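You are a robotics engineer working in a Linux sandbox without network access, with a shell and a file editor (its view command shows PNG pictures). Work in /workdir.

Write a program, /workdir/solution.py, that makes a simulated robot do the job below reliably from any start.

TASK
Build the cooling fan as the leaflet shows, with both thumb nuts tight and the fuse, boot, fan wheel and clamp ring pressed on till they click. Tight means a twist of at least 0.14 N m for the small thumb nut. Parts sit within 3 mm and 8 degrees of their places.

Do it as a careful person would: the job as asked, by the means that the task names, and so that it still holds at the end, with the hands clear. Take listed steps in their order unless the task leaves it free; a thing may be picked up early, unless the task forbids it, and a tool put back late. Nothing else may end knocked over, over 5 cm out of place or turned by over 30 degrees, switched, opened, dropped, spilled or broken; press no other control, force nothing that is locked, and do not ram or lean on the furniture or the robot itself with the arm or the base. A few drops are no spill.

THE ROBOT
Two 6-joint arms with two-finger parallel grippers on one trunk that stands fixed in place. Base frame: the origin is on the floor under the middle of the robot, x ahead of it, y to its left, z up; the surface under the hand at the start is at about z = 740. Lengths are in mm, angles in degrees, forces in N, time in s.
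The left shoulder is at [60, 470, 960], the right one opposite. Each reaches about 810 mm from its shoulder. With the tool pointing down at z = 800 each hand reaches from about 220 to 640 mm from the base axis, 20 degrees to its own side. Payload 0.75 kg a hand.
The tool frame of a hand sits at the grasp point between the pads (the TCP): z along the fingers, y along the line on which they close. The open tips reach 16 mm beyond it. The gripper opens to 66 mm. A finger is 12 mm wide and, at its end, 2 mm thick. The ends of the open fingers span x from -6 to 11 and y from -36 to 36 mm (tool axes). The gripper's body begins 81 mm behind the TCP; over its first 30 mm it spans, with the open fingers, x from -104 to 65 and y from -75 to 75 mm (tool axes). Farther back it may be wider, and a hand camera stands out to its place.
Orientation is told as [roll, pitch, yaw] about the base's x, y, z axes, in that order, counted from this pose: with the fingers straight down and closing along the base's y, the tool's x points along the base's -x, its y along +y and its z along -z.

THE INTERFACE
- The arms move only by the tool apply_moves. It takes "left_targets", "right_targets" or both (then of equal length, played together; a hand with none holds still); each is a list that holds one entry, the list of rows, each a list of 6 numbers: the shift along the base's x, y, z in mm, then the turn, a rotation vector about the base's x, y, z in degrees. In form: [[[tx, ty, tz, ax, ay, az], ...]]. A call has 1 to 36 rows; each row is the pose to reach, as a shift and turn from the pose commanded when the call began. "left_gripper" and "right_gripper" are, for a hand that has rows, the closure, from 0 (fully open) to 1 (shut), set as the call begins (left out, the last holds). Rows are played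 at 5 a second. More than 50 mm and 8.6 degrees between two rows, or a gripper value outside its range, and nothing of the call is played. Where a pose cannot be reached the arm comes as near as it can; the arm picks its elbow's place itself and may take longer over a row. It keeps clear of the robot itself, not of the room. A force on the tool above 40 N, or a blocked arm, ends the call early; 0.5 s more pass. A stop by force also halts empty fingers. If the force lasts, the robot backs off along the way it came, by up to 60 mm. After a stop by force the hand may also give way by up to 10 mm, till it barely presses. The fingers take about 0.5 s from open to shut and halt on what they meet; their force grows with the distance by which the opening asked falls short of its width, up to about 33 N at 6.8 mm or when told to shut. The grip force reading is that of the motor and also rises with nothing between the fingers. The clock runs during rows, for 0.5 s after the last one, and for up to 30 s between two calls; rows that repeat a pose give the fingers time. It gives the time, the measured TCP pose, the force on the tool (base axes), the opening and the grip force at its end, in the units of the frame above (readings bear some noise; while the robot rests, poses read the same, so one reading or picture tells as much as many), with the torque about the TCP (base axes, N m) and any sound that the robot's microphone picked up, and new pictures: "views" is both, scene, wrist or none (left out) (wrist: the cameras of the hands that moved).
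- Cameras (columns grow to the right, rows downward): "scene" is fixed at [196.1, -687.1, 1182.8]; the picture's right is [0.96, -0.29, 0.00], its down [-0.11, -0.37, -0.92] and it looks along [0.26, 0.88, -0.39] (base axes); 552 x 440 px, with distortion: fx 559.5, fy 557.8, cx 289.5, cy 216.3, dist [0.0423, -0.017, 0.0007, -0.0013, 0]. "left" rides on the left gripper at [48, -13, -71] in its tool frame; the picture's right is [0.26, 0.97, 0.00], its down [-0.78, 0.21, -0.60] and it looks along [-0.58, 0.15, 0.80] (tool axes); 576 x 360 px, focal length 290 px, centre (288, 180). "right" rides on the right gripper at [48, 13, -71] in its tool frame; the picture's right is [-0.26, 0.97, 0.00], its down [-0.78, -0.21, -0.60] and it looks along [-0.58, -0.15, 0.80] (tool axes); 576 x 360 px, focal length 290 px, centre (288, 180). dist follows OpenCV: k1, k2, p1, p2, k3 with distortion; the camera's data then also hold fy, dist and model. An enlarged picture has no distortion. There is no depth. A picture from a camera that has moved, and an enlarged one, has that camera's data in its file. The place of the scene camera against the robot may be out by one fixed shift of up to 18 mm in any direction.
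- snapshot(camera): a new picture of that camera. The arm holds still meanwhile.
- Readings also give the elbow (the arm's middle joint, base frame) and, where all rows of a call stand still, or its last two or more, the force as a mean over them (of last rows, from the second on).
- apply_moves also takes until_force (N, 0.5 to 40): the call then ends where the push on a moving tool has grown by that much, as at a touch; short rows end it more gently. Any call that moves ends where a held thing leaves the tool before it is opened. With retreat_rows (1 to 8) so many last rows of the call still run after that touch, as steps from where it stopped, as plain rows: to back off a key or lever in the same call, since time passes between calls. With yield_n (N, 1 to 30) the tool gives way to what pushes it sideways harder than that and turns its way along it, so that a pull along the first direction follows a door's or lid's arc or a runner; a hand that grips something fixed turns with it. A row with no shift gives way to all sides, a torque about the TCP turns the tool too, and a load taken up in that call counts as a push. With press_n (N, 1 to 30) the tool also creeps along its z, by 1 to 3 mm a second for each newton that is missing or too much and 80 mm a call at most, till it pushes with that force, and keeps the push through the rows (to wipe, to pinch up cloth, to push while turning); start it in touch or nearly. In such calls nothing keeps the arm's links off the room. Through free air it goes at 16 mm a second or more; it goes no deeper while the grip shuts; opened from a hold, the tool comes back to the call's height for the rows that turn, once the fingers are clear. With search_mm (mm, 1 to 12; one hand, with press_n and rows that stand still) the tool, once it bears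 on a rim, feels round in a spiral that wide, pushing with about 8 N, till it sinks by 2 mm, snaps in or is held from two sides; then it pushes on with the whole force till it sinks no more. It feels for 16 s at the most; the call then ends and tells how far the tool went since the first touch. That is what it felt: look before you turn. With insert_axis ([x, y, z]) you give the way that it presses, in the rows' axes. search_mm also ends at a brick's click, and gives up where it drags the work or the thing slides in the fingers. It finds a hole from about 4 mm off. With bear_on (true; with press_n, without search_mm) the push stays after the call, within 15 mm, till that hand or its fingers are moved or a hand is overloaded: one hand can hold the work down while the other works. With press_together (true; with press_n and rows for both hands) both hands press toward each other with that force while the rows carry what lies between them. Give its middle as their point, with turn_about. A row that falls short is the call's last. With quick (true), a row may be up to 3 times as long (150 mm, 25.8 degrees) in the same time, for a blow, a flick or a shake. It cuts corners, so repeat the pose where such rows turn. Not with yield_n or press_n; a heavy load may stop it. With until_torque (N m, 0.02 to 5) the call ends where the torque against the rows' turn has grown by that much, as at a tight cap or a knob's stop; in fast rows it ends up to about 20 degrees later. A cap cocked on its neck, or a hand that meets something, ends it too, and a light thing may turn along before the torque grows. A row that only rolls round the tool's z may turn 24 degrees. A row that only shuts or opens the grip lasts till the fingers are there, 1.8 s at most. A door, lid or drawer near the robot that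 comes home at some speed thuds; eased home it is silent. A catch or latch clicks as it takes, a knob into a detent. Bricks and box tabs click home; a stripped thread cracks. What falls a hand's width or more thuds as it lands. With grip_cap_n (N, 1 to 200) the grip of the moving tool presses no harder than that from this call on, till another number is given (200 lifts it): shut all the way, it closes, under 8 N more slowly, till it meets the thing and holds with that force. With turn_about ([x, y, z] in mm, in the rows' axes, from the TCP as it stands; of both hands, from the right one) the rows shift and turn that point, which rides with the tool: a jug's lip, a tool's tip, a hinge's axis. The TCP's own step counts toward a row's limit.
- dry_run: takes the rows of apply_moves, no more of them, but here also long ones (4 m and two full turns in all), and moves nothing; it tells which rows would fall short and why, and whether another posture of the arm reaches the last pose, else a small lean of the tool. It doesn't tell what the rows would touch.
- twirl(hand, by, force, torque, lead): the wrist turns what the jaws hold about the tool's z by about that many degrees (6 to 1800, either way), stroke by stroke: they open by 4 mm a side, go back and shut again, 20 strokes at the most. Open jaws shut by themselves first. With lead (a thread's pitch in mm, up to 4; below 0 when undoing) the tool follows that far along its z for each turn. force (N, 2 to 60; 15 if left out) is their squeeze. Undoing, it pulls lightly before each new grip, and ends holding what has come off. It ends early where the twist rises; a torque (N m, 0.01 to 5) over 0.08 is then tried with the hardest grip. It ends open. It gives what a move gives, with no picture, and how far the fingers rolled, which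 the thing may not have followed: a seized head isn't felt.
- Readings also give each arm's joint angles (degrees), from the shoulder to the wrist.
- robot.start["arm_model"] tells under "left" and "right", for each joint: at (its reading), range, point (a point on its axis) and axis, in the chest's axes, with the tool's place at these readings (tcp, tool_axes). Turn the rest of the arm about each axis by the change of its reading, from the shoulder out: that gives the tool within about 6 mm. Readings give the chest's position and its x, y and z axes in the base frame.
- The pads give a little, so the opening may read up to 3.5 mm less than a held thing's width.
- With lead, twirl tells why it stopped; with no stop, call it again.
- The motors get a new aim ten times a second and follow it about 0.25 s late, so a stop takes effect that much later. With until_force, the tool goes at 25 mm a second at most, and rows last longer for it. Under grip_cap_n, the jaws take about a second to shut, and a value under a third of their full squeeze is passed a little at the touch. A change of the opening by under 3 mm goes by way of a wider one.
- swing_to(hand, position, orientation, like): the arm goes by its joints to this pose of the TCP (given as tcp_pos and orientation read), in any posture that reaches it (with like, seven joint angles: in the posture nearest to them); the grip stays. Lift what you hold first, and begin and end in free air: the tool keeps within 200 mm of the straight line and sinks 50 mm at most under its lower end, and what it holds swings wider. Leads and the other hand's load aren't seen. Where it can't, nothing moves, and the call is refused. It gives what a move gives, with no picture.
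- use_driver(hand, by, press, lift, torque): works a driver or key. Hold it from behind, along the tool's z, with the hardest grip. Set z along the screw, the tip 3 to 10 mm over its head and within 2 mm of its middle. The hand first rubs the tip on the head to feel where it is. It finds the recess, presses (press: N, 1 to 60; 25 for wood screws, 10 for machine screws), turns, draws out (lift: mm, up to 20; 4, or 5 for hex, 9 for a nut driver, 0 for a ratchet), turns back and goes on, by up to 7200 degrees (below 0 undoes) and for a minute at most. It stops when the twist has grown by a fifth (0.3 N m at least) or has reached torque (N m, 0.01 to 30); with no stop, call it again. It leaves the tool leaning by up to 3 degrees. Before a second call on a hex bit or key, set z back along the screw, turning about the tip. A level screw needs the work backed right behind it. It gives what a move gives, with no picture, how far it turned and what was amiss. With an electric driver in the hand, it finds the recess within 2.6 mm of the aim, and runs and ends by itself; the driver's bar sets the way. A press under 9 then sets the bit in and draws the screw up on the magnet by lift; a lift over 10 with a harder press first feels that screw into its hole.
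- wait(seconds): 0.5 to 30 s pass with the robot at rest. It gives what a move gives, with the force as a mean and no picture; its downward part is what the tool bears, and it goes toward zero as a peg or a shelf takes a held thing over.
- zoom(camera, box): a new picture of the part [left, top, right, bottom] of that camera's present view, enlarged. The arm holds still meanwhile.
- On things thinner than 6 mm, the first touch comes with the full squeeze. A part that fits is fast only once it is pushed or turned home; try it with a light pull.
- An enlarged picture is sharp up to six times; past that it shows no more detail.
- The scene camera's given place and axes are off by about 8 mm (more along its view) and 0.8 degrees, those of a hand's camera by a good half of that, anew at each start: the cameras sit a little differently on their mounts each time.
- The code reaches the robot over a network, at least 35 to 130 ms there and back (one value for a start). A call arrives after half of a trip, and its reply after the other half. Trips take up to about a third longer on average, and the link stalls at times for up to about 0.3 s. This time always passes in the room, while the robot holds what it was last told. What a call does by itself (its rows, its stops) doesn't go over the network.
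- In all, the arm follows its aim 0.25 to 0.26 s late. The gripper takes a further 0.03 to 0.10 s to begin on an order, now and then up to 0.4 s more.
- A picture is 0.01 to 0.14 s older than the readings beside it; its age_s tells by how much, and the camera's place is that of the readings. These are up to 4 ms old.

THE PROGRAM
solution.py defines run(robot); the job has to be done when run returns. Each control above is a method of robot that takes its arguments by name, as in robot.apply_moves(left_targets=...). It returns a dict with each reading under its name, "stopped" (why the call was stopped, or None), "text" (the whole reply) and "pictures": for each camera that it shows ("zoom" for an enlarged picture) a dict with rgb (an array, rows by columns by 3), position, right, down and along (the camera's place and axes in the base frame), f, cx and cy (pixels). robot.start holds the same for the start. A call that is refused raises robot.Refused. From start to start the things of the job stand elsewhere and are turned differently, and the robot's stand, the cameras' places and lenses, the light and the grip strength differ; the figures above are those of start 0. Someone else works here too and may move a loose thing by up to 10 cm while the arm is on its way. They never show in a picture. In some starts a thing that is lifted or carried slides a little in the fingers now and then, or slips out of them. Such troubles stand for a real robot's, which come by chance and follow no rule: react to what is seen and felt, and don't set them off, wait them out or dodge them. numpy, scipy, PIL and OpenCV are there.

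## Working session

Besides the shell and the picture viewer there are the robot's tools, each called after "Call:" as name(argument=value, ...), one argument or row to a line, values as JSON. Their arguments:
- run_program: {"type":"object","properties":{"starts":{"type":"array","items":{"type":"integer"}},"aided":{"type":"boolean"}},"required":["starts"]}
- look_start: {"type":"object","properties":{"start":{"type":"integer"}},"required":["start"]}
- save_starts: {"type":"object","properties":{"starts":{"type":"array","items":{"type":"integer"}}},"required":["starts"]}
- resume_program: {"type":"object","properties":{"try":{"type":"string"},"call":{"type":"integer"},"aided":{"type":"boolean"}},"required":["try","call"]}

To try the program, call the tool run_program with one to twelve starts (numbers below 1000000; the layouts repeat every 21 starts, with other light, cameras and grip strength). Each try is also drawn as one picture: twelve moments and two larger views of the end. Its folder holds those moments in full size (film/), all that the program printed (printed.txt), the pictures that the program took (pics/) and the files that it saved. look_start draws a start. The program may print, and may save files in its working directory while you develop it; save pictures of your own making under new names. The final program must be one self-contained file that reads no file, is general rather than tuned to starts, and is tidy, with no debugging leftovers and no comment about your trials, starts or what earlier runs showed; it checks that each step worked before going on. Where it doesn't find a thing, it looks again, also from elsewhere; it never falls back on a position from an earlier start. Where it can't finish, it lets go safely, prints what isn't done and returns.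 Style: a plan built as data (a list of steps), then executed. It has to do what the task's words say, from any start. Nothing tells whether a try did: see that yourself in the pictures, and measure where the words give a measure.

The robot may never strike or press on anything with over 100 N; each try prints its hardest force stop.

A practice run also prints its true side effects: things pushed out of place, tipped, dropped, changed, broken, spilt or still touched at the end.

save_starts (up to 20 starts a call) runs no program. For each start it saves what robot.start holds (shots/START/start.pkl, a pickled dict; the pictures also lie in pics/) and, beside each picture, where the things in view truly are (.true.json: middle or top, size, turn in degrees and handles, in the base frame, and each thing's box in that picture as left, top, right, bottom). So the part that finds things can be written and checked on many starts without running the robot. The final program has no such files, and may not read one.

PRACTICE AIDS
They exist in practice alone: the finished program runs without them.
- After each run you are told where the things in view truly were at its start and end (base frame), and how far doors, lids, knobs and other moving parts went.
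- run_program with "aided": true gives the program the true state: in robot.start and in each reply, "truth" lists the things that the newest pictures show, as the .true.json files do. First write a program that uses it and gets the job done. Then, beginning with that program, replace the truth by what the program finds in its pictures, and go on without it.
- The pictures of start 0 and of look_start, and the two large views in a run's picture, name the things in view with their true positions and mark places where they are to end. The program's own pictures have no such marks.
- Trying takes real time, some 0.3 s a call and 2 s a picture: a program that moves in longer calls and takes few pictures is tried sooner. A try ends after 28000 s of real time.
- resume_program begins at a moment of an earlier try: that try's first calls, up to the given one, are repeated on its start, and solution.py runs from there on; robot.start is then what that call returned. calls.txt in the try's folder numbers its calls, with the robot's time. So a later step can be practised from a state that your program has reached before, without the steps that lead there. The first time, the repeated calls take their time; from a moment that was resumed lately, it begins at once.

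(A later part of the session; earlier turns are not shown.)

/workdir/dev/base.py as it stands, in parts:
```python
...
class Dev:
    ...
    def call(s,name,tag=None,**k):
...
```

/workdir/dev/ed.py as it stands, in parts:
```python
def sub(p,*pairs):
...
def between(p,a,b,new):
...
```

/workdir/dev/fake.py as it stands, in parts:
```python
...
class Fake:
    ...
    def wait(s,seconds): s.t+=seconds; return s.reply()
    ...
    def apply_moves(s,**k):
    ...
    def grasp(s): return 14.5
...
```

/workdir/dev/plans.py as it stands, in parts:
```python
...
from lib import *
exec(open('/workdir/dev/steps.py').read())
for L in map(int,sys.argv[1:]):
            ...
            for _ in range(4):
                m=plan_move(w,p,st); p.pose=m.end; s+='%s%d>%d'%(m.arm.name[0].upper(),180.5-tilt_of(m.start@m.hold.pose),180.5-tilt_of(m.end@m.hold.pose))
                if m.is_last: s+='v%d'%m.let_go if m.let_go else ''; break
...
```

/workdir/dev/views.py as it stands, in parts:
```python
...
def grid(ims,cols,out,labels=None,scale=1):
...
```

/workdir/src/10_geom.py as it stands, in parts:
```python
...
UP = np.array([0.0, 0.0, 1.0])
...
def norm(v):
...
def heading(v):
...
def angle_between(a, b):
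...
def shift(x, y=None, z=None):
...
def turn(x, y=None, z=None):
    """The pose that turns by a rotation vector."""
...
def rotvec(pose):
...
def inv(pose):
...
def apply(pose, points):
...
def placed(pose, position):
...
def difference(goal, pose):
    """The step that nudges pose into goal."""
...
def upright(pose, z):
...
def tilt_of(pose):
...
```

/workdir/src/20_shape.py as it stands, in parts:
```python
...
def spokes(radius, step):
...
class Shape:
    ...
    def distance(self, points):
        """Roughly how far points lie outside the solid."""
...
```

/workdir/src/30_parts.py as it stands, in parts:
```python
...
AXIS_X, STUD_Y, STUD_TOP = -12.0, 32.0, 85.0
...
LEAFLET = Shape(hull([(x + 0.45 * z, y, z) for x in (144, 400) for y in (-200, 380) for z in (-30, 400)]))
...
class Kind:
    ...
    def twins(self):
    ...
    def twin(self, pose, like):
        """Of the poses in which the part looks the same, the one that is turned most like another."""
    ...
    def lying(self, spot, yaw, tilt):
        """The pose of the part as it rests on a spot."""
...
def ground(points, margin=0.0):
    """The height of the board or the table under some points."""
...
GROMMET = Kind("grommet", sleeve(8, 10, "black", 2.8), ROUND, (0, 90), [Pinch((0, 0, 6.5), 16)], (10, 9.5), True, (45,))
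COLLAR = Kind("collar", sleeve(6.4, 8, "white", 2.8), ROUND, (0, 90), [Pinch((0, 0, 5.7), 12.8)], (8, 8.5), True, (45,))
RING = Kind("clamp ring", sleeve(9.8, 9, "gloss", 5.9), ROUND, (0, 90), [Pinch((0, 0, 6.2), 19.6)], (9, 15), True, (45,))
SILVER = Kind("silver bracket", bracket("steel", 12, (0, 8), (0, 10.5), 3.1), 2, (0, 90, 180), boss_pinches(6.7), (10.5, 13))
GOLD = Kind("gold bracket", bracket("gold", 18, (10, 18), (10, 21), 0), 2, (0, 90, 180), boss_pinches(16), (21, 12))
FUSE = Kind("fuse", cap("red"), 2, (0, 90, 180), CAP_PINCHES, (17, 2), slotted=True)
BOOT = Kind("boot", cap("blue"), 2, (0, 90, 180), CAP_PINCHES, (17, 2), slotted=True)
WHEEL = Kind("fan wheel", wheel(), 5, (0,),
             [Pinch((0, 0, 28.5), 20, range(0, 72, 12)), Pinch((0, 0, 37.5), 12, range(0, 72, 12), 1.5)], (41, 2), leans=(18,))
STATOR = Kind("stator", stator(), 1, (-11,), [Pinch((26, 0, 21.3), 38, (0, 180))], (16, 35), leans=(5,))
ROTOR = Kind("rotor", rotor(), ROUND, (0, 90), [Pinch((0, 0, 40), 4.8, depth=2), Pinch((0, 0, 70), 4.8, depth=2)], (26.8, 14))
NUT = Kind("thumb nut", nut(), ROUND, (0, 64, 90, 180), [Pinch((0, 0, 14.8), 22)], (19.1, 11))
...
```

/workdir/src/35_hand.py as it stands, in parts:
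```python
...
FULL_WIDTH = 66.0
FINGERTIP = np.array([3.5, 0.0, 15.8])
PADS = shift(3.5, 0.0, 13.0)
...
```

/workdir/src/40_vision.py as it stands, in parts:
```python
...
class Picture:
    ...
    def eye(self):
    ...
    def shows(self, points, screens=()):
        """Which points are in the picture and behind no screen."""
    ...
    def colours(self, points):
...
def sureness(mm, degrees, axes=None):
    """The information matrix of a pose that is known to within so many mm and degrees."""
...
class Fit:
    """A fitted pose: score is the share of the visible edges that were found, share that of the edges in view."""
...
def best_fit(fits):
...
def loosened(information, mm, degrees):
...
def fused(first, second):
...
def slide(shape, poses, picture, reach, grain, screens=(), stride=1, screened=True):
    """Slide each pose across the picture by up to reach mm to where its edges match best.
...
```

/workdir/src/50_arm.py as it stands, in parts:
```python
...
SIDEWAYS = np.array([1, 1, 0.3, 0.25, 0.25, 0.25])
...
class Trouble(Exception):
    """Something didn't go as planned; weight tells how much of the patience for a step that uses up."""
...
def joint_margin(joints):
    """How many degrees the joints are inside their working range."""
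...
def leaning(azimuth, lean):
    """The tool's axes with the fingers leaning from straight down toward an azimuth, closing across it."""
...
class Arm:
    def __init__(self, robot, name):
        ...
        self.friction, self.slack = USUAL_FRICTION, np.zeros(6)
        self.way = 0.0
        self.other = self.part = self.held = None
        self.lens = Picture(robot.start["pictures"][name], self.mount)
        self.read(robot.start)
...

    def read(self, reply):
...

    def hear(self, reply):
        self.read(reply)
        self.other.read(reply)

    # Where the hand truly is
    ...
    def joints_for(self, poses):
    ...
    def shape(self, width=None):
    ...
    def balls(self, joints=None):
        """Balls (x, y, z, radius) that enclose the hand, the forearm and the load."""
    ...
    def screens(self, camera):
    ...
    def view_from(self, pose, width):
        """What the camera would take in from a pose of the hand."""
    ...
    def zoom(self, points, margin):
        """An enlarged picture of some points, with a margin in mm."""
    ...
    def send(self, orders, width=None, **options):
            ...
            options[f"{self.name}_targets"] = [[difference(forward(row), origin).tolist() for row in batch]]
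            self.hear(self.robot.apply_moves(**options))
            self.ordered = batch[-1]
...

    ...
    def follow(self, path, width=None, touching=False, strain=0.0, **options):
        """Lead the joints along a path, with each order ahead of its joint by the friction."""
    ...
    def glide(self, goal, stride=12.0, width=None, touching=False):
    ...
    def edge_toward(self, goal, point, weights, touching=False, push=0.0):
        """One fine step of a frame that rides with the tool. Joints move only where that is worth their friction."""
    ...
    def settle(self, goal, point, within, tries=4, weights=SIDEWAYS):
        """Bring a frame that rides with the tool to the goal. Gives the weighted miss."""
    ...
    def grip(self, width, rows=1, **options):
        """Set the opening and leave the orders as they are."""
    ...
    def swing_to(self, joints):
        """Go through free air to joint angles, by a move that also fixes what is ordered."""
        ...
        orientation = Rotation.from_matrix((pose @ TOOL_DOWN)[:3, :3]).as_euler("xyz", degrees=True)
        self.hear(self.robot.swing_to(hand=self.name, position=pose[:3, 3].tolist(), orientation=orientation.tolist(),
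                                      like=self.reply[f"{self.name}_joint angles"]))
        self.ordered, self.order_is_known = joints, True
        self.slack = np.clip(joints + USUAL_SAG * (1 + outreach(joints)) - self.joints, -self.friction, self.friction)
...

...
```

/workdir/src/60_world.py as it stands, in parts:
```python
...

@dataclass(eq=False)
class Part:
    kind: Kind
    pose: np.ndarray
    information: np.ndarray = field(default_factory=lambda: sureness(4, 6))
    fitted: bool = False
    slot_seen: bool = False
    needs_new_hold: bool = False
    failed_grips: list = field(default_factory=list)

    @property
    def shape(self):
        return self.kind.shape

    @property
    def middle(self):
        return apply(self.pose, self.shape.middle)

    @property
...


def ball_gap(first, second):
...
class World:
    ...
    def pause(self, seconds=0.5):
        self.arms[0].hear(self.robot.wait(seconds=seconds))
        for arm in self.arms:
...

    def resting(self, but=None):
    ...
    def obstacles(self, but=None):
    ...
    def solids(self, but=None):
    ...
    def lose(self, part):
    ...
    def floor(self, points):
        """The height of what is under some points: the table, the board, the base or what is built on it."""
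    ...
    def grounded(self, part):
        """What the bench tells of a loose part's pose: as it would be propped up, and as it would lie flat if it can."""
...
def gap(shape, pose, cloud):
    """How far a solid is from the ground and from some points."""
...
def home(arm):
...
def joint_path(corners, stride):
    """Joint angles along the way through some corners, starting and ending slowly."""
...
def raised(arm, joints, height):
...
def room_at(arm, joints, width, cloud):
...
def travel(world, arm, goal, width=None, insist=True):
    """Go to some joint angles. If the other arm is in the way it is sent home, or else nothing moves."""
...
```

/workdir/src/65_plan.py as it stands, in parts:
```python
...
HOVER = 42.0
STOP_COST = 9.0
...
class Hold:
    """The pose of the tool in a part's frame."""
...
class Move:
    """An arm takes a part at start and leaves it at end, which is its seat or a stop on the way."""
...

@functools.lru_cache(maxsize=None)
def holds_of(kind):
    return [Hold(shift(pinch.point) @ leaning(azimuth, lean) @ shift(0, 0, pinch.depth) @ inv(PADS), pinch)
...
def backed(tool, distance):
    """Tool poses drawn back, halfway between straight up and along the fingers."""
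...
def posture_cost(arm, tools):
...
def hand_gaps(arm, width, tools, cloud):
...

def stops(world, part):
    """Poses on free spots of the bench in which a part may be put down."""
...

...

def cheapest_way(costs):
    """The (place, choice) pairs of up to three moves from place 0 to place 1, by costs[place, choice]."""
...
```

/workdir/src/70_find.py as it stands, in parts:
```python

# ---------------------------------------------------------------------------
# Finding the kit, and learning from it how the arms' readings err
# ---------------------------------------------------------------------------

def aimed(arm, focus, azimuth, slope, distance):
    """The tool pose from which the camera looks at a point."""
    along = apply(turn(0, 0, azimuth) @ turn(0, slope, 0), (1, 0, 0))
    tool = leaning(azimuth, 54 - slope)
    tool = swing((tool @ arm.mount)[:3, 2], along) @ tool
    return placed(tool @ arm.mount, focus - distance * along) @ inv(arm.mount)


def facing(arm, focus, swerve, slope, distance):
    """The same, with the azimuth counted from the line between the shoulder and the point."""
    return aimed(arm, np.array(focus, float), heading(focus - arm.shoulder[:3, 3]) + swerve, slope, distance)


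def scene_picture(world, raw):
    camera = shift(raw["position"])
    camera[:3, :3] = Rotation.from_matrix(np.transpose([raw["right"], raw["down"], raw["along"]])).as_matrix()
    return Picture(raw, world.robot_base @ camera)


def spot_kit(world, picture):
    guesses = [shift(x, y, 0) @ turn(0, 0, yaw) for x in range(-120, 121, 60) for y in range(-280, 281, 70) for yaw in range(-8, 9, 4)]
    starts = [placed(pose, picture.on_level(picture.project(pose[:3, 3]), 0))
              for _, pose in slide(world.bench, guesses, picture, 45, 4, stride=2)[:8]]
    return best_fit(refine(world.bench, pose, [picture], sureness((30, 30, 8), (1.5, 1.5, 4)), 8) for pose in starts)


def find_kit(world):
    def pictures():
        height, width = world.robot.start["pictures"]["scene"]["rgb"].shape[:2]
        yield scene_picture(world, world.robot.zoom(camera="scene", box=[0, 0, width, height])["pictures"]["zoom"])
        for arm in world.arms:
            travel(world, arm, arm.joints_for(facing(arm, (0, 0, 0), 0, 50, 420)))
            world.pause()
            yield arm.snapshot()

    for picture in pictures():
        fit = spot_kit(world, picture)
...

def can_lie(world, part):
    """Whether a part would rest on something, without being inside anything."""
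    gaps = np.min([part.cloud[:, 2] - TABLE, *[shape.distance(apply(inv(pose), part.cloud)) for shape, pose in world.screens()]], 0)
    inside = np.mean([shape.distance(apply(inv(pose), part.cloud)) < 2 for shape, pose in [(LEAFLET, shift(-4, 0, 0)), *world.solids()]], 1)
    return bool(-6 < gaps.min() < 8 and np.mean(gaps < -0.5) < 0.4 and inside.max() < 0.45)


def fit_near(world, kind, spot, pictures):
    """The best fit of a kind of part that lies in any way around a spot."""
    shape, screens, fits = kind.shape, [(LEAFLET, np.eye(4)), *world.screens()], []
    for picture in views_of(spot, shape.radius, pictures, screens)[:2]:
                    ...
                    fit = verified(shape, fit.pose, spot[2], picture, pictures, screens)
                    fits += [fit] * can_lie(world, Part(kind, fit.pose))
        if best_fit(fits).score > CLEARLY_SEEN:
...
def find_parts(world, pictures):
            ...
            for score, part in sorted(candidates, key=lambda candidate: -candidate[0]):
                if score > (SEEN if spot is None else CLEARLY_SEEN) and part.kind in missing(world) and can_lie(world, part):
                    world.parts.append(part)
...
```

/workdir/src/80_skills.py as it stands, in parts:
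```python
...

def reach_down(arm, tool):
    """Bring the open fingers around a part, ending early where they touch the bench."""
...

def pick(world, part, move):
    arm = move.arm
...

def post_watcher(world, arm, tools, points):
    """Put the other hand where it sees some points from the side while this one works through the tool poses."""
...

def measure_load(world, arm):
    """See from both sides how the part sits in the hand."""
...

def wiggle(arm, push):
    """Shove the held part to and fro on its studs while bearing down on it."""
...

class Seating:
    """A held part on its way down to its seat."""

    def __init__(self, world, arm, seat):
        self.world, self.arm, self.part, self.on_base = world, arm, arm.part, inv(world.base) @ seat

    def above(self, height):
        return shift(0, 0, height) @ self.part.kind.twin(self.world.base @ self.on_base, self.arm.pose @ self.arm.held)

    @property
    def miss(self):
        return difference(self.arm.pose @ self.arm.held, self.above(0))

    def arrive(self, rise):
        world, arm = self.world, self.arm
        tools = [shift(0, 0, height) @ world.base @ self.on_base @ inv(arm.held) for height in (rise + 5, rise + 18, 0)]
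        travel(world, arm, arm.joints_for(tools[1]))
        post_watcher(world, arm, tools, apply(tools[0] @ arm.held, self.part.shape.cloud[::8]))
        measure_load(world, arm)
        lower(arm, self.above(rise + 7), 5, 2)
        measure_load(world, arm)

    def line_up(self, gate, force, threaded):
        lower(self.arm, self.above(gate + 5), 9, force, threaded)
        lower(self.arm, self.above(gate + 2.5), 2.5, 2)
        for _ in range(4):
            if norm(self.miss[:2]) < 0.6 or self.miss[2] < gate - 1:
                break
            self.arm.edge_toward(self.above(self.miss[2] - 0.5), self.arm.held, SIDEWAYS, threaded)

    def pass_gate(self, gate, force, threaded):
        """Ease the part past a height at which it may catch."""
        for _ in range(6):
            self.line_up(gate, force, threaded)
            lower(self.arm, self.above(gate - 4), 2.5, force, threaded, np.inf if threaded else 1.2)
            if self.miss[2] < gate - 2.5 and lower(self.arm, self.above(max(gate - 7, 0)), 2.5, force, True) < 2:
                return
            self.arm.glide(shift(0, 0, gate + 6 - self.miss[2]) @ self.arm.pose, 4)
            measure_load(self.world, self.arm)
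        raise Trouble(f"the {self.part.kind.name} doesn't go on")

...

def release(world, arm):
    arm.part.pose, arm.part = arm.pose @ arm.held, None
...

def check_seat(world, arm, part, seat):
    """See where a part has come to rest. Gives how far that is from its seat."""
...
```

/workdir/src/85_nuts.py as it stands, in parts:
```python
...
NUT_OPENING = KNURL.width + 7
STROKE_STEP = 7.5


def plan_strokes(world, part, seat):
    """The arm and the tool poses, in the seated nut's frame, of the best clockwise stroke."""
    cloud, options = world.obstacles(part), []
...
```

```bash
cd /workdir; python - <<'EOF'
exec(open('dev/ed.py').read())
# --- arm
sub('src/50_arm.py',
('''        self.way = 0.0
        self.other = self.part = self.held = None
''','''        self.way, self.clicks = 0.0, 0
        self.other = self.part = self.held = self.pinch = None
'''),
('''    def hear(self, reply):
        self.read(reply)
        self.other.read(reply)
''','''    def call(self, control, **arguments):
        try:
            reply = getattr(self.robot, control)(**arguments)
        except self.robot.Refused as refusal:
            raise Trouble(f"the robot refused a move: {refusal}") from refusal
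        self.clicks += any(sound in reply["text"] for sound in ("snap", "click"))
        self.read(reply)
        self.other.read(reply)
'''),
('self.hear(self.robot.apply_moves(**options))','self.call("apply_moves", **options)'),
('''        self.hear(self.robot.swing_to(hand=self.name, position=pose[:3, 3].tolist(), orientation=orientation.tolist(),
                                      like=self.reply[f"{self.name}_joint angles"]))
''','''        self.call("swing_to", hand=self.name, position=pose[:3, 3].tolist(), orientation=orientation.tolist(),
                  like=self.reply[f"{self.name}_joint angles"])
'''))
sub('src/60_world.py',('self.arms[0].hear(self.robot.wait(seconds=seconds))','self.arms[0].call("wait", seconds=seconds)'),
('''    failed_grips: list = field(default_factory=list)
''','''    failed_grips: list = field(default_factory=list)
    tamps: int = 0
    turned: float = 0.0
'''))
sub('src/70_find.py',
('''def can_lie(world, part):''','''def can_lie(world, part, but):'''),
('for shape, pose in world.screens()]], 0)','for shape, pose in world.screens(but)]], 0)'),
('''    inside = np.mean([shape.distance(apply(inv(pose), part.cloud)) < 2 for shape, pose in [(LEAFLET, shift(-4, 0, 0)), *world.solids()]], 1)
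''','''    others = [(LEAFLET, shift(-4, 0, 0)), *world.solids(but)]
    inside = np.mean([shape.distance(apply(inv(pose), part.cloud)) < 2 for shape, pose in others], 1)
'''),
('def fit_near(world, kind, spot, pictures):','def fit_near(world, kind, spot, pictures, but=None):'),
('[(LEAFLET, np.eye(4)), *world.screens()], []','[(LEAFLET, np.eye(4)), *world.screens(but)], []'),
('can_lie(world, Part(kind, fit.pose))','can_lie(world, Part(kind, fit.pose), but)'),
('and can_lie(world, part):','and can_lie(world, part, None):'))

# --- planner
between('src/65_plan.py','@dataclass\nclass Step','@functools.lru_cache(maxsize=None)\ndef holds_of','''@dataclass
class Step:
    """A step of the plan; its action is called till it tells that the step is done.

    A part goes down past some heights over its seat at which it may catch, pushed with up to force.
    It may slide the last mm by itself, or it may have to click.
    """
    task: str
    action: callable
    kind: Kind
    seat: np.ndarray
    gates: tuple = ()
    force: float = 0.0
    slides: float = 0.0
    clicks: bool = False


''')
between('src/65_plan.py','def stops','def cheapest_way','''def free_spots(world, part):
    """Some places on the bench with room for a part."""
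    others, radius = world.obstacles(part), part.shape.radius
    others = others[others[:, 2] > ground(others) + 1][::4, :2]
    spots = np.array([(x, y, 0) for x in range(-300, 81, 20) for y in range(-380, 381, 20)], float)
    spots[:, 2] = ground(spots)
    ahead, aside = apply(inv(world.robot_base), spots)[:, :2].T
    level = ground(spots, radius + 12) == ground(spots, -radius - 12)
    free = cKDTree(others).query(spots[:, :2])[0] - radius
    merit = np.where(level & (free > 12) & (ahead > 270), 2 * np.minimum(free, 60), -1e6)
    chosen = {int(np.argmax(merit - np.hypot(ahead - x, aside - y))) for x, y in ((330, 0), (420, 0), (400, 200), (400, -200))}
    return spots[sorted(chosen)]


def stops(world, part):
    """Poses in which a part may be put down."""
    kind = part.kind
    tilts = [tilt for tilt in kind.tilts if (kind, tilt) not in ((ROTOR, 0), (NUT, 90))]
    return [kind.lying(spot, yaw, tilt) for spot in free_spots(world, part) for tilt in tilts
            for yaw in range(0, 360 // (kind.spins if tilt % 180 == 0 else 1), 30)]


def plan_move(world, part, step):
    """The first move of the cheapest way to bring a part to its seat; without a step, to bring it out of the way."""
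    kind, holder = part.kind, world.holder(part)
    holds = holds_of(kind) + ([Hold(inv(holder.held), holder.pinch)] if holder else [])
    level = turn(0, 0, heading(part.pose[:3, 2])) @ turn(0, tilt_of(part.pose), 0)
    ends = [stop for stop in stops(world, part) if step or norm(stop[:2, 3] - part.pose[:2, 3]) > 90]
    places = np.array([kind.twin(part.pose, level), *([world.base @ step.seat] if step else []), *ends])
    grips, seat = kind.twins[:, None] @ np.array([hold.pose for hold in holds]), 1 if step else None
    cloud = world.obstacles(part)

    # The cost of each (place, arm, hold, twin) by reach alone; room is checked once it is on the cheapest way.
    costs, openings = np.full((len(places), 2, len(holds), len(kind.twins)), np.inf, np.float32), {}
    for index, place in enumerate(places):
        tools = (place @ grips).swapaxes(0, 1)
        likely = (tools[..., 2, 2] < (-0.25 if index == seat else -0.5)) & (abs(tools[..., 2, 1]) < (0.75 if index == 0 else 0.25))
        tools = tools[likely]
        above = shift(0, 0, step.gates[0] + 15) @ tools if index == seat else backed(tools, HOVER)
        for number, arm in enumerate(world.arms):
            costs[index, number][likely] = np.maximum(posture_cost(arm, tools), posture_cost(arm, above))
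    if holder:
        present = 0, world.arms.index(holder), len(holds) - 1, 0
        costs[0] = costs[:, 1 - present[1], -1] = np.inf
        costs[present] = openings[present] = 0
        costs[1, :, -1] += np.inf if part.needs_new_hold else 0
    cheapest = costs.min(3).reshape(len(places), -1)

    def check(index, number, hold, twin):
        arm, pose, opening = world.arms[number], places[index] @ kind.twins[twin], 0
        cost = hold_cost(kind, hold, arm.side) if hold < len(holds_of(kind)) else 0
        if np.isinf(cost):
            costs[:, number, hold] = np.inf
        elif index == seat:
            extra, opening = seat_cost(arm, holds[hold], pose, step, cloud)
            cost += extra
        else:
            extra, opening = table_cost(arm, kind, holds[hold], pose, cloud)
            tool = pose @ holds[hold].pose
            cost = cost / 2 + extra + sum(4 for failed in part.failed_grips if index == 0 and norm(difference(tool, failed)) < 20)
        costs[index, number, hold, twin] += cost
        cheapest[:, number * len(holds) + hold] = costs[:, number, hold].min(1)
        openings[index, number, hold, twin] = opening

    for _ in range(3000):
        way = cheapest_way(cheapest, [seat] if step else range(1, len(places)))
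        if not way:
            break
        keys = [(index, *divmod(choice, len(holds))) for index, choice in way]
        keys = [(*key, int(costs[key].argmin())) for key in keys]
        unchecked = [key for key in keys if key not in openings]
        if not unchecked:
            start, end = (places[index] @ kind.twins[twin] for index, _, _, twin in keys[:2])
            return Move(world.arms[keys[0][1]], holds[keys[0][2]], start, end, openings[keys[0]], keys[1][0] == seat, openings[keys[1]])
        for key in set(unchecked):
            check(*key)
    return None


''')
between('src/65_plan.py','def cheapest_way',None,'''def cheapest_way(costs, goals):
    """The (place, choice) pairs of up to four moves from place 0 to one of some goals, by costs[place, choice]."""
    reached = np.where(np.arange(len(costs)) == 0, 0, np.inf)
    trail, best, way = [], np.inf, []
    for _ in range(4):
        carrying = reached[:, None] + costs
        leaving = carrying.min(0) + costs
        trail.append((carrying.argmin(0), leaving.argmin(1)))
        reached = leaving.min(1) + STOP_COST
        place = min(goals, key=reached.__getitem__)
        if reached[place] < best:
            best, way = reached[place], []
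            for sources, choices in trail[::-1]:
                choice = int(choices[place])
                way = [(int(sources[choice]), choice), (place, choice), *way]
                place = way[0][0]
        reached[[0, *goals]] = np.inf
        if best <= reached.min() + STOP_COST:
            break
    return way
''')

s=open('src/80_skills.py').read()
def grab(a,b): return s[s.index(a):s.index(b)]
open('src/75_take.py','w').write('''

# ---------------------------------------------------------------------------
# Taking a part and putting it down
# ---------------------------------------------------------------------------

def read_slot(part, pose, picture, screens):
    """Look for the slot on the ends of a fuse or boot. Gives how the part's frame has to be turned to suit what is seen."""
    x, y = (grid.ravel() for grid in np.meshgrid(*[np.linspace(-3.8, 3.8, 31)] * 2))
    other_end, correction = shift(2 * part.shape.middle[2] * UP) @ turn(0, 180, 0), np.eye(4)
    for end in (np.eye(4), other_end):
        points = apply(pose @ end, np.c_[x, y, x * 0 - 0.2])
        if part.slot_seen or angle_between((pose @ end)[:3, 2], points[0] - picture.eye) > 62 or not picture.shows(points, screens).all():
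            continue
        light = picture.colours(points).max(1) + 4
        dark = np.clip(0.85 - light / np.median(light), 0, 0.3)
        if dark[np.hypot(x, y) < 3].mean() > 0.03:
            part.slot_seen = True
            across, along = np.diag(np.cov([x, y], aweights=dark))
            return end @ turn(0, 0, 90 * (across > along))
        correction = end @ other_end
    return correction


def inspect(world, arm, part, reach):
    """Look closely at a loose part and note how it lies. Gives whether it is there."""
    pictures = world.look((arm, part.cloud, reach))

    def fitted(guess):
        known = Fit(guess.pose, information=loosened(guess.information, 1.5, 2))
        fits = [refit(world, part, pictures, reach, fused(known, rest)) for rest in world.grounded(guess)]
        return fits[-1] if fits[-1].score > fits[0].score - 0.07 else fits[0]

    fit = fitted(part)
    if fit.score < CLEARLY_SEEN:
        fresh = fit_near(world, part.kind, np.r_[part.middle[:2], np.median(world.floor(part.cloud))], pictures, part)
        fresh = fitted(Part(part.kind, fresh.pose)) if fresh.score else fresh
        if fresh.score > fit.score + 0.08:
            fit, part.slot_seen = fresh, False
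    if fit.score > 0.36:
        part.pose, part.information = fit.pose, fit.information
        if part.kind.slotted:
            part.pose = part.pose @ read_slot(part, part.pose, pictures[0], world.screens(part))
    return fit.score > 0.36


def keep_in_sight(world, arm, part, reach):
    if not inspect(world, arm, part, reach):
        world.lose(part)
        raise Trouble(f"the {part.kind.name} isn't where it was", 0.7)


def measure_load(world, arm, viewers):
    """See how the part sits in the hand, in which it may have slid or swung. Gives whether it was seen."""
    part, pads = arm.part, arm.pose @ PADS
    cloud = apply(arm.pose @ arm.held, part.shape.cloud)
    pictures = world.look(*[(viewer, np.vstack([cloud, cloud - 15 * UP]), 7) for viewer in viewers])
    information = sureness((1.2, 0.5 * len(viewers), 1), (1.5, 4, 1.5), arm.pose)
    fit = refit(world, part, pictures, 4, Fit(part.pose, information=information))
    if fit.score < CLEARLY_SEEN:
        swung = [pads @ turn(0, angle, 0) @ inv(pads) @ part.pose for angle in range(-90, 91, 5)]
        starts = [pose for picture in pictures for _, pose in slide(part.shape, swung, picture, 10, 0.9, world.screens(part))[:3]]
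        moved = best_fit(refit(world, part, pictures, 3, Fit(start, information=information / 6)) for start in starts)
        fit = moved if moved.score > fit.score + 0.06 else fit
    if fit.score > 0.36:
        part.pose, arm.held = fit.pose, inv(arm.pose) @ fit.pose
    return fit.score > 0.36


def show_foot(world, arm):
    """Hold the foot of a fuse or boot up to the other hand's camera, to see how its slot runs."""
    viewer, part, options = arm.other, arm.part, []
    ways = np.array([turn(0, tilt, 0) @ turn(0, 0, spin) @ inv(arm.held) for tilt in (55, 70, 85) for spin in range(0, 360, 20)])
    for ahead, aside, azimuth in itertools.product((340, 420), (-90, 0, 90), range(10, 140, 20)):
        focus = apply(world.robot_base, (ahead, aside, 980))
        post, tools = aimed(viewer, focus, azimuth * arm.side, 0, 215), shift(focus) @ turn(0, 0, azimuth * arm.side) @ ways
        margins = np.minimum(joint_margin(arm.joints_for(tools)), min(joint_margin(viewer.joints_for(post)), 18))
        options += [(margin + tilt_of(tool @ arm.held) / 10 - norm(arm.joints_for(tool) - arm.joints) / 40, tool, post)
                    for margin, tool in zip(margins, tools) if margin > 2]
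    for _, tool, post in sorted(options, key=lambda option: -option[0]):
        foot = apply(tool @ arm.held, 7 * spokes(1, 1))
        if (viewer.view_from(post, FULL_WIDTH).shows(foot, [(arm.shape(), tool)]).all()
                and ball_gap(arm.balls(arm.joints_for(tool)), viewer.balls(viewer.joints_for(post))) > 35):
            travel(world, arm, arm.joints_for(tool))
            travel(world, viewer, viewer.joints_for(post), FULL_WIDTH, insist=False)
            world.pause()
            picture = viewer.zoom(part.cloud, 12)
            fit = refit(world, part, [picture], 12, Fit(part.pose, information=sureness(4, 3)))
            if fit.score > 0.3:
                arm.held = arm.held @ read_slot(part, fit.pose, picture, ())
            travel(world, viewer, home(viewer), insist=False)
            break
    part.needs_new_hold = not part.slot_seen


'''+grab('def reach_down','def pick')+'''def grasp(world, part, move):
    arm, pinch, planned = move.arm, move.hold.pinch, move.start @ move.hold.pose

    def start():
        return part.kind.twin(part.pose, move.start)

    def look(reach):
        keep_in_sight(world, arm, part, reach)
        change = norm(difference(start() @ move.hold.pose, planned) * (1, 1, 1, 0.7, 0.7, 0.7))
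        if change > 14 or change > 2.5 and np.isinf(table_cost(arm, part.kind, move.hold, start(), world.obstacles(part))[0]):
            raise Trouble(f"the {part.kind.name} lies otherwise than it seemed", 0.4)

    travel(world, arm, arm.joints_for(backed(planned, HOVER)), FULL_WIDTH)
    for other in world.resting(part):
        if not other.fitted and gap(arm.shape(move.opening), planned, other.cloud)[1] < 9:
            inspect(world, arm, other, 8)
    look(14)
    arm.glide(backed(start() @ move.hold.pose, 18), width=move.opening)
    look(5)
    part.failed_grips.append(planned)
    reach_down(arm, start() @ move.hold.pose)
    arm.grip(0, grip_cap_n=6)
    arm.grip(0, grip_cap_n=200)
    if not -2.5 < arm.width - pinch.width < 0.4:
        arm.grip(move.opening)
        arm.glide(backed(arm.pose, HOVER))
        part.information = sureness(4, 6)
        keep_in_sight(world, arm, part, 20)
        raise Trouble(f"the fingers missed the {part.kind.name}")
    part.failed_grips.clear()
    held = inv(arm.pose) @ start()
    arm.part, arm.pinch, arm.held = part, pinch, shift(0, -apply(held, pinch.point)[1], 0) @ held
    part.needs_new_hold = False


def pick(world, part, move):
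    arm = move.arm
    grasp(world, part, move)
    arm.glide(shift(0, 0, 32) @ arm.pose, 10)
    measure_load(world, arm, [arm])
    if part.kind.slotted and not part.slot_seen:
        show_foot(world, arm)


'''+grab('def wiggle','class Seating')+grab('def release','def check_seat')+'''def put_down(world, arm, end):
    part, tool = arm.part, end @ inv(arm.held)
    travel(world, arm, arm.joints_for(shift(0, 0, 28) @ tool))
    measure_load(world, arm, [arm])
    if norm(rotvec(part.kind.twin(end, part.pose) @ inv(part.pose))) < 15:
        tool = part.kind.twin(end, part.pose) @ inv(arm.held)
    lowest = np.vstack([apply(tool @ arm.held, part.shape.cloud), apply(tool, arm.shape().cloud)])
    end = shift(0, 0, (ground(lowest) - lowest[:, 2]).max()) @ tool @ arm.held
    arm.glide(shift(0, 0, 3) @ end @ inv(arm.held), 6)
    lower(arm, shift(0, 0, -3) @ end, 2, 2)
    release(world, arm)
    part.pose, part.information = placed(end, np.r_[part.pose[:2, 3], end[2, 3]]), sureness(2, 3)
    keep_in_sight(world, arm, part, 18)


def put_away(world, arm):
    """Put the held part down on a free spot, however it sits in the hand."""
    tools = np.array([shift(spot + UP * arm.part.shape.radius) @ leaning(heading(spot - arm.shoulder[:3, 3]), lean)
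                      for spot in free_spots(world, arm.part) for lean in (0, 15, 30)])
    put_down(world, arm, tools[posture_cost(arm, tools).argmin()] @ arm.held)


def make_room(world, part, step):
    """Move a loose part that keeps the fingers from another one."""
    tree = cKDTree(part.cloud)
    gaps = {other: tree.query(other.cloud)[0].min() for other in world.resting(part) if not other.fitted}
    for other in sorted((other for other in gaps if gaps[other] < 45), key=gaps.get):
        move = plan_move(world, other, None)
        if move:
            pick(world, other, move)
            put_down(world, move.arm, move.end)
            return
    world.lose(part)
    raise Trouble(f"there is no way to take the {part.kind.name}", 3)
''')
open('src/80_skills.py','w').write('''

# ---------------------------------------------------------------------------
# Setting a part on its seat, watched from the side by the other hand
# ---------------------------------------------------------------------------

TOE = shift(8.5, 0.0, FINGERTIP[2])


'''+grab('def post_watcher','def measure_load')+'''class Seating:
    """A held part on its way down to its seat."""

    def __init__(self, world, step, move):
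        self.world, self.step, self.move, self.arm, self.part = world, step, move, move.arm, move.arm.part

    def above(self, height):
        return shift(0, 0, height) @ self.part.kind.twin(self.world.base @ self.step.seat, self.arm.pose @ self.arm.held)

    @property
    def miss(self):
        return difference(self.arm.pose @ self.arm.held, self.above(0))

    def measure(self):
        """Look at the part from both sides. Gives how far it has moved in the hand."""
        before = self.arm.held
        seen = measure_load(self.world, self.arm, [self.arm, self.arm.other])
        return norm(difference(self.part.kind.twin(self.arm.held, before), before) * (1, 1, 1, 0.4, 0.4, 0.4)) if seen else np.inf

    def arrive(self):
        world, arm, rise = self.world, self.arm, self.step.gates[0]
        tools = [shift(0, 0, height) @ self.move.end @ inv(arm.held) for height in (rise + 5, rise + 18, 0)]
        travel(world, arm, arm.joints_for(tools[1]))
        post_watcher(world, arm, tools, apply(tools[0] @ arm.held, self.part.shape.cloud[::8]))
        moved = self.measure()
        if moved > 7:
            self.part.needs_new_hold = np.isinf(moved)
            raise Trouble(f"the {self.part.kind.name} has slid in the fingers", 0.5)
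        lower(arm, self.above(rise + 7), 5, 2)
        self.measure()

    def line_up(self, gate, threaded):
        lower(self.arm, self.above(gate + 5), 9, self.step.force, threaded)
        lower(self.arm, self.above(gate + 2.5), 2.5, 2)
        for _ in range(4):
            if norm(self.miss[:2]) < 0.6 or self.miss[2] < gate - 1:
                break
            self.arm.edge_toward(self.above(self.miss[2] - 0.5), self.arm.held, SIDEWAYS, threaded)

    def pass_gate(self, gate, threaded):
        """Ease the part past a height at which it may catch. Gives whether it went."""
        force = self.step.force
        for _ in range(3 if threaded else 5):
            self.line_up(gate, threaded)
            lower(self.arm, self.above(gate - 4), 2.5, force, threaded, np.inf if threaded else 1.2)
            if self.miss[2] < gate - 2.5:
                lower(self.arm, self.above(max(gate - 7, 0)), 2.5, force, True)
                if not threaded and self.miss[2] < gate - 3:
                    self.measure()
                if self.miss[2] < gate - 3 and norm(self.miss[:2]) < 3:
                    return True
            self.arm.glide(shift(0, 0, gate + 6 - self.miss[2]) @ self.arm.pose, 4)
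            self.measure()
        return False

    def descend(self):
        for gate in self.step.gates:
            threaded = gate < self.step.gates[0]
            if self.miss[2] > gate - 3 and not self.pass_gate(gate, threaded) and not threaded:
                self.part.needs_new_hold, self.part.slot_seen = True, False
                raise Trouble(f"the {self.part.kind.name} doesn't go on", 2)
        lower(self.arm, self.above(-0.5 if self.step.clicks else self.move.let_go + 1), 9.0, self.step.force, True)
        release(self.world, self.arm)


def plan_tamp(world, part, drop):
    """The arm and the tool pose with which the fingertips can press a part down by some way."""
    height, opening = part.kind.crown
    cloud, crown = world.obstacles(part), shift(apply(part.pose, height * UP))
    tools = np.array([crown @ leaning(azimuth, lean) @ inv(TOE) for azimuth in range(-120, 121, 10) for lean in range(0, 66, 5)])
    options = sorted(((cost, arm, tool) for arm in world.arms for cost, tool in zip(posture_cost(arm, tools), tools)),
                     key=lambda option: option[0])
    for cost, arm, tool in options:
        if np.isfinite(cost + posture_cost(arm, backed(tool, HOVER))):
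            ways = [backed(tool, HOVER), backed(tool, 15), tool, shift(0, 0, -drop) @ tool]
            if min(*hand_gaps(arm, opening, ways, cloud), gap(arm.shape(opening), shift(0, 0, 3) @ tool, part.cloud)[1]) > 0.5:
                return arm, tool
    raise Trouble(f"the fingers don't reach the {part.kind.name}", 2)


def check_seat(world, part, step):
    """See where a part that is on its studs or shaft has come to rest. Gives how far it stands proud."""
    seat = part.kind.twin(world.base @ step.seat, part.pose)
    height = max(part.pose[2, 3] - seat[2, 3], 0) + 4
    for height in (height, step.gates[0]):
        part.pose = seat
        pictures = world.look(*[(arm, np.vstack([part.cloud, part.cloud + height * UP]), 8) for arm in world.arms])
        fit = fit_over(world, part, pictures, seat, height)
        if fit.score > SEEN:
            part.pose = part.kind.twin(fit.pose, seat)
            return (part.cloud - apply(seat, part.shape.cloud))[:, 2].max()
    world.lose(part)
    raise Trouble(f"the {part.kind.name} isn't on its seat")


def bed_down(world, part, step):
    """Check a part that has been let go over its seat, and press it down if it needs that. Gives whether it is home."""
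    def is_home():
        heard = any(arm.clicks for arm in world.arms) or part.tamps > 1
        return check_seat(world, part, step) < 2 + 0.3 * min(part.tamps, 3) and (heard or not step.clicks)

    if min(norm(arm.pose[:3, 3] - part.middle) for arm in world.arms) < 120 and is_home():
        return True
    drop = max(part.pose[2, 3] - step.seat[2, 3], 0)
    arm, tool = plan_tamp(world, part, min(drop, 10))
    travel(world, arm, arm.joints_for(backed(tool, HOVER)), part.kind.crown[1] + 20)
    post_watcher(world, arm, [backed(tool, HOVER), tool], part.cloud[::8])
    crown = apply(part.pose, part.kind.crown[0] * UP)
    if is_home():
        return True
    tool, arm.held = shift(apply(part.pose, part.kind.crown[0] * UP) - crown) @ tool, TOE
    part.tamps += 1
    arm.glide(backed(tool, 6), 6)
    arm.settle(shift(0, 0, 3.5) @ tool @ TOE, TOE, 0.8)
    arm.grip(part.kind.crown[1], grip_cap_n=6)
    lower(arm, shift(0, 0, -min(drop, 10) - 1.5) @ tool @ TOE, 2.5, min(step.force + 2 * part.tamps, 16))
    arm.glide(backed(arm.pose, 4), 4)
    arm.glide(backed(arm.pose, HOVER), 12, part.kind.crown[1] + 8)
    arm.grip(part.kind.crown[1] + 20, grip_cap_n=200)
    return False


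def is_threaded(world, part, step):
    miss = difference(part.pose, part.kind.twin(world.base @ step.seat, part.pose))
    return not world.holder(part) and norm(miss[:2]) < 4.5 and -4 < miss[2] < step.gates[0] - 1 and norm(miss[3:]) < 20


def fit_part(world, step):
    """Do the next thing that brings the part of a step onto its seat. Gives whether it is there."""
    parts = [part for part in world.parts if part.kind is step.kind and not part.fitted]
    for arm in world.arms:
        if arm.part and arm.part not in parts:
            put_away(world, arm)
    if not parts:
        search(world, step)
        return False
    part = min(parts, key=lambda part: (not world.holder(part), len(part.failed_grips) // 2, norm(part.middle - step.seat[:3, 3])))
    threaded, holder = is_threaded(world, part, step), world.holder(part)
    if threaded and part.tamps < 4:
        part.fitted = bed_down(world, part, step)
        return part.fitted
    move = plan_move(world, part, step)
    if not move:
        put_away(world, holder) if holder else make_room(world, part, step)
    elif threaded:
        part.tamps = 0
        grasp(world, part, move)
        Seating(world, step, move).descend()
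    elif not holder:
        pick(world, part, move)
    elif move.is_last:
        seating = Seating(world, step, move)
        seating.arrive()
        seating.descend()
    else:
        put_down(world, holder, move.end)
    return False
''')
open('src/85_nuts.py','a').write('''

def tighten(world, step):
    """Turn a nut till the fingers slip on it, at a squeeze that holds well over the twist that is asked for."""
    seat = world.base @ step.seat
    nut = min((part for part in world.parts if part.kind is NUT), key=lambda part: norm(part.middle - seat[:3, 3]))
    arm, arc = plan_strokes(world, nut, seat)
    sweep, twists = STROKE_STEP * (len(arc) - 1), []

    def tools():
        return placed(seat, nut.pose[:3, 3]) @ arc

    def look():
        pictures = world.look((arm, nut.cloud, 15))
        on_stud = placed(nut.pose, np.r_[(world.base @ step.seat)[:2, 3], nut.pose[2, 3]])
        fit = refit(world, nut, pictures, 3, Fit(upright(on_stud, on_stud[2, 3]), information=sureness((0.5, 0.5, 1), 0.3)))
        if fit.score > 0.36:
            nut.pose = fit.pose

    travel(world, arm.other, home(arm.other))
    travel(world, arm, arm.joints_for(backed(tools()[0], 25)), NUT_OPENING)
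    look()
    arm.glide(tools()[0], 8)
    while nut.turned < 2 * THREAD:
        arm.settle(tools()[0] @ PADS, PADS, 1.8, 2, np.array([1, 1, 0.7, 0.2, 0.2, 0.1]))
        joints = arm.joints_for(tools())
        arm.follow([arm.joints, arm.joints, *joint_path(joints, 110)], 0, True, quick=True, grip_cap_n=SQUEEZE)
        twists.append(arm.torque[2])
        gripped = abs(arm.width - KNURL.width + 1) < 2.5
        arm.follow([arm.joints, *joint_path(joints[::-1], 110)], NUT_OPENING, quick=True, grip_cap_n=200)
        if not gripped:
            raise Trouble("the fingers missed the thumb nut")
        nut.turned += sweep
        nut.pose = upright(nut.pose, max(nut.pose[2, 3] - PITCH * sweep / 360, seat[2, 3]))
        if len(twists) % 4 == 0:
            look()
        is_stiff = len(twists) > 6 and min(twists[-3:]) > np.percentile(twists, 30) + 0.07
        if nut.pose[2, 3] - seat[2, 3] < 1.3 and nut.turned > THREAD + (0 if is_stiff else 720):
            arm.glide(backed(arm.pose, HOVER))
            return True
    raise Trouble("the thumb nut doesn't go down", np.inf)
''')
sub('src/85_nuts.py',('STROKE_STEP = 7.5\n','''STROKE_STEP = 7.5
SQUEEZE = 22
PITCH = 0.8
THREAD = 360 * 5 / PITCH
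'''))
open('src/90_run.py','w').write('''

# ---------------------------------------------------------------------------
# The plan, as the leaflet shows it
# ---------------------------------------------------------------------------

PLAN = [
    Step("put a grommet on the left stud", fit_part, GROMMET, shift(AXIS_X, STUD_Y, 18), (67,), 14, slides=8),
    Step("put a grommet on the right stud", fit_part, GROMMET, shift(AXIS_X, -STUD_Y, 18), (67,), 14, slides=8),
    Step("put the silver bracket on the studs", fit_part, SILVER, shift(AXIS_X, 0, 28), (57, 42), 8, slides=24),
    Step("put the stator on the studs", fit_part, STATOR, shift(AXIS_X, 0, 40), (45, 30), 6.5, slides=20),
    Step("set the rotor into the stator", fit_part, ROTOR, shift(AXIS_X, 0, 29.5), (17,), 6.5, slides=4),
    Step("put the collar on the shaft", fit_part, COLLAR, shift(AXIS_X, 0, 56.4), (55,), 8, slides=30),
    Step("put the gold bracket on", fit_part, GOLD, shift(AXIS_X, 0, 56), (46, 29, 14), 8, slides=4),
    Step("start a thumb nut on the left stud", fit_part, NUT, shift(AXIS_X, STUD_Y, 79), (6,), 6.5),
    Step("tighten the left thumb nut", tighten, NUT, shift(AXIS_X, STUD_Y, 74)),
    Step("start a thumb nut on the right stud", fit_part, NUT, shift(AXIS_X, -STUD_Y, 79), (6,), 6.5),
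    Step("tighten the right thumb nut", tighten, NUT, shift(AXIS_X, -STUD_Y, 74)),
    Step("press the fuse on the left tab", fit_part, FUSE, shift(26, 11, 64), (7,), 10, clicks=True),
    Step("press the boot on the right tab", fit_part, BOOT, shift(26, -11, 64), (7,), 10, clicks=True),
    Step("press the fan wheel on the shaft", fit_part, WHEEL, shift(AXIS_X, 0, 90), (22,), 10, clicks=True),
    Step("press the clamp ring on the wheel", fit_part, RING, shift(AXIS_X, 0, 122), (9,), 10, clicks=True),
]


def recover(world):
    """Come clear of the bench, and see whether the hands still hold what they did."""
    world.pause(1.0)
    for arm in world.arms:
        if arm.part and arm.width < 1.2:
            world.lose(arm.part)
            arm.part = None
        for attempt in range(8):
            if room_at(arm, arm.joints, arm.width, world.obstacles()) > 10:
                break
            with contextlib.suppress(Trouble):
                if not arm.part and attempt == 0:
                    arm.grip(arm.width + 6, grip_cap_n=200)
                arm.glide(shift(0, 0, 14) @ arm.pose if arm.part else backed(arm.pose, 14), 6)
        if not arm.order_is_known:
            with contextlib.suppress(Trouble):
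                arm.swing_to(raised(arm, arm.joints, arm.pose[2, 3] + 20))


def carry_out(world, step):
    """Work on a step till it is done; gives the last trouble if there has been too much of it."""
    patience, trouble = 12.0, Trouble("it takes too long")
    for arm in world.arms:
        arm.clicks = 0
    while patience > 0:
        patience -= 0.15
        try:
            if step.action(world, step):
                return None
        except Trouble as error:
            patience, trouble = patience - error.weight, error
            recover(world)
    return trouble


def get_ready(world, _):
    for arm in world.arms:
        arm.swing_to(home(arm))
    find_kit(world)
    for arm in world.arms:
        calibrate(world, arm)
    return True


def withdraw(world):
    """Put down what is held and take the hands clear."""
    for arm in world.arms:
        for _ in range(3):
            try:
                if arm.part:
                    put_away(world, arm)
                travel(world, arm, home(arm))
                break
            except Trouble:
                recover(world)


def run(robot):
    world = World(robot)
    steps = [Step("find the fan's base", get_ready, None, np.eye(4)), *PLAN]
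    for done, step in enumerate(steps):
        trouble = carry_out(world, step)
        if trouble:
            print(f"Giving up, as {trouble}. Not done:", "; ".join(step.task for step in steps[done:]))
            break
    else:
        print("The fan is built.")
    withdraw(world)
''')
EOF
cat /tmp/d1 /tmp/d2; sed -i "s/^exec(open('\/workdir\/dev\/steps.py').read())/STEPS=[s for s in PLAN if s.gates]/; s/m=plan_move(w,p,st); p.pose/m=plan_move(w,p,st)\n                if not m: raise Trouble('')\n                p.pose/" dev/plans.py; cat dev/fake.py build.sh
```

```text
43 40s lo 0.58 boot hi 0.58 clamp ring['grommet'] | 
47 31s lo 0.62 stator hi 0.49 grommet['clamp ring'] | 
56 28s lo 0.65 collar hi 0.4 grommet['clamp ring'] | 
59 35s lo 0.61 collar hi 0.48 grommet['clamp ring'] | tilt clamp ring 40/0
"""kinematic stand-in for the robot, to smoke-test solution.py offline"""
import sys,pickle,os,numpy as np,runpy
os.makedirs('/tmp/fake',exist_ok=True); os.chdir('/tmp/fake')
sys.path.insert(0,'/workdir/dev'); import lib as L
class Fake:
    Refused=RuntimeError
    def __init__(s,start):
        s.start=pickle.load(open(f'/workdir/shots/{start}/start.pkl','rb')); s.start['truth']=L.truths(start); s.t=0; s.w=dict(left=65.9,right=65.9); s.T={}
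        for h in s.w:
            T=L.shift(s.start[h+'_tcp_pos']); T[:3,:3]=L.Rotation.from_euler('xyz',s.start[h+'_orientation'],degrees=True).as_matrix(); s.T[h]=T
    def reply(s):
        r={k:v for k,v in s.start.items() if k!='pictures'}; r['clock']=round(s.t,1); r['text']=''
        r['text']='clock'
        for h in s.w: r[h+'_tcp_pos']=s.T[h][:3,3].round(1).tolist(); r[h+'_orientation']=L.Rotation.from_matrix(s.T[h][:3,:3]).as_euler('xyz',degrees=True); r[h+'_gripper_width']=s.w[h]
        return r
    def wait(s,seconds): s.t+=seconds; return s.reply()
    def swing_to(s,hand,position,orientation,like):
        T=L.shift(position); T[:3,:3]=L.Rotation.from_euler('xyz',orientation,degrees=True).as_matrix(); s.T[hand]=T; s.t+=2; return s.reply()
    def apply_moves(s,**k):
        for h in s.w:
            if h+'_targets' in k:
                rows=k[h+'_targets'][0]; s.T[h]=L.nudged(s.T[h],np.array(rows[-1])); s.t+=.6+.2*len(rows)
                if h+'_gripper' in k: s.w[h]=max(66*(1-k[h+'_gripper']),s.grasp())
        return s.reply()
    def grasp(s): return 14.5
    def snapshot(s,camera): return dict(pictures={camera:s.start['pictures'][camera]},text='')
    def zoom(s,camera,box):
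        p=dict(s.start['pictures'][camera]); z=576/(box[2]-box[0]); p.update(f=p['f']*z,cx=(288-box[0])*z,cy=(180-box[1])*z); return dict(pictures=dict(zoom=p),text='')
if __name__=='__main__':
    import types; m=types.ModuleType('sol2'); sys.modules['sol2']=m; exec(compile(open('/workdir/solution.py').read(),'/workdir/solution.py','exec'),m.__dict__)
    f=m.refine
    def refine(shape,pose,pictures,prior,slop=2,screens=(),anchor=None,**k):
        f(shape,pose,pictures,prior,slop,screens,anchor,**k); return m.Fit(pose if anchor is None else anchor,.8,1,prior+m.sureness(.3,.3))
    m.refine=refine; m.USUAL_FRICTION*=.02; m.USUAL_SAG*=0; m.ckey=lambda r:'/tmp/fake/ck.pkl'
    R=Fake(int(sys.argv[1])); pk=m.pick
    def pick(w,p,mv): R.grasp=lambda:mv.hold.pinch.width-1.5; return pk(w,p,mv)
    m.pick=pick; m.run(R)
#!/bin/sh
# build.sh [extra dev files...] -> solution.py
cd /workdir && cat src/*.py "$@" > solution.py && python -m py_compile solution.py && wc -l solution.py
```

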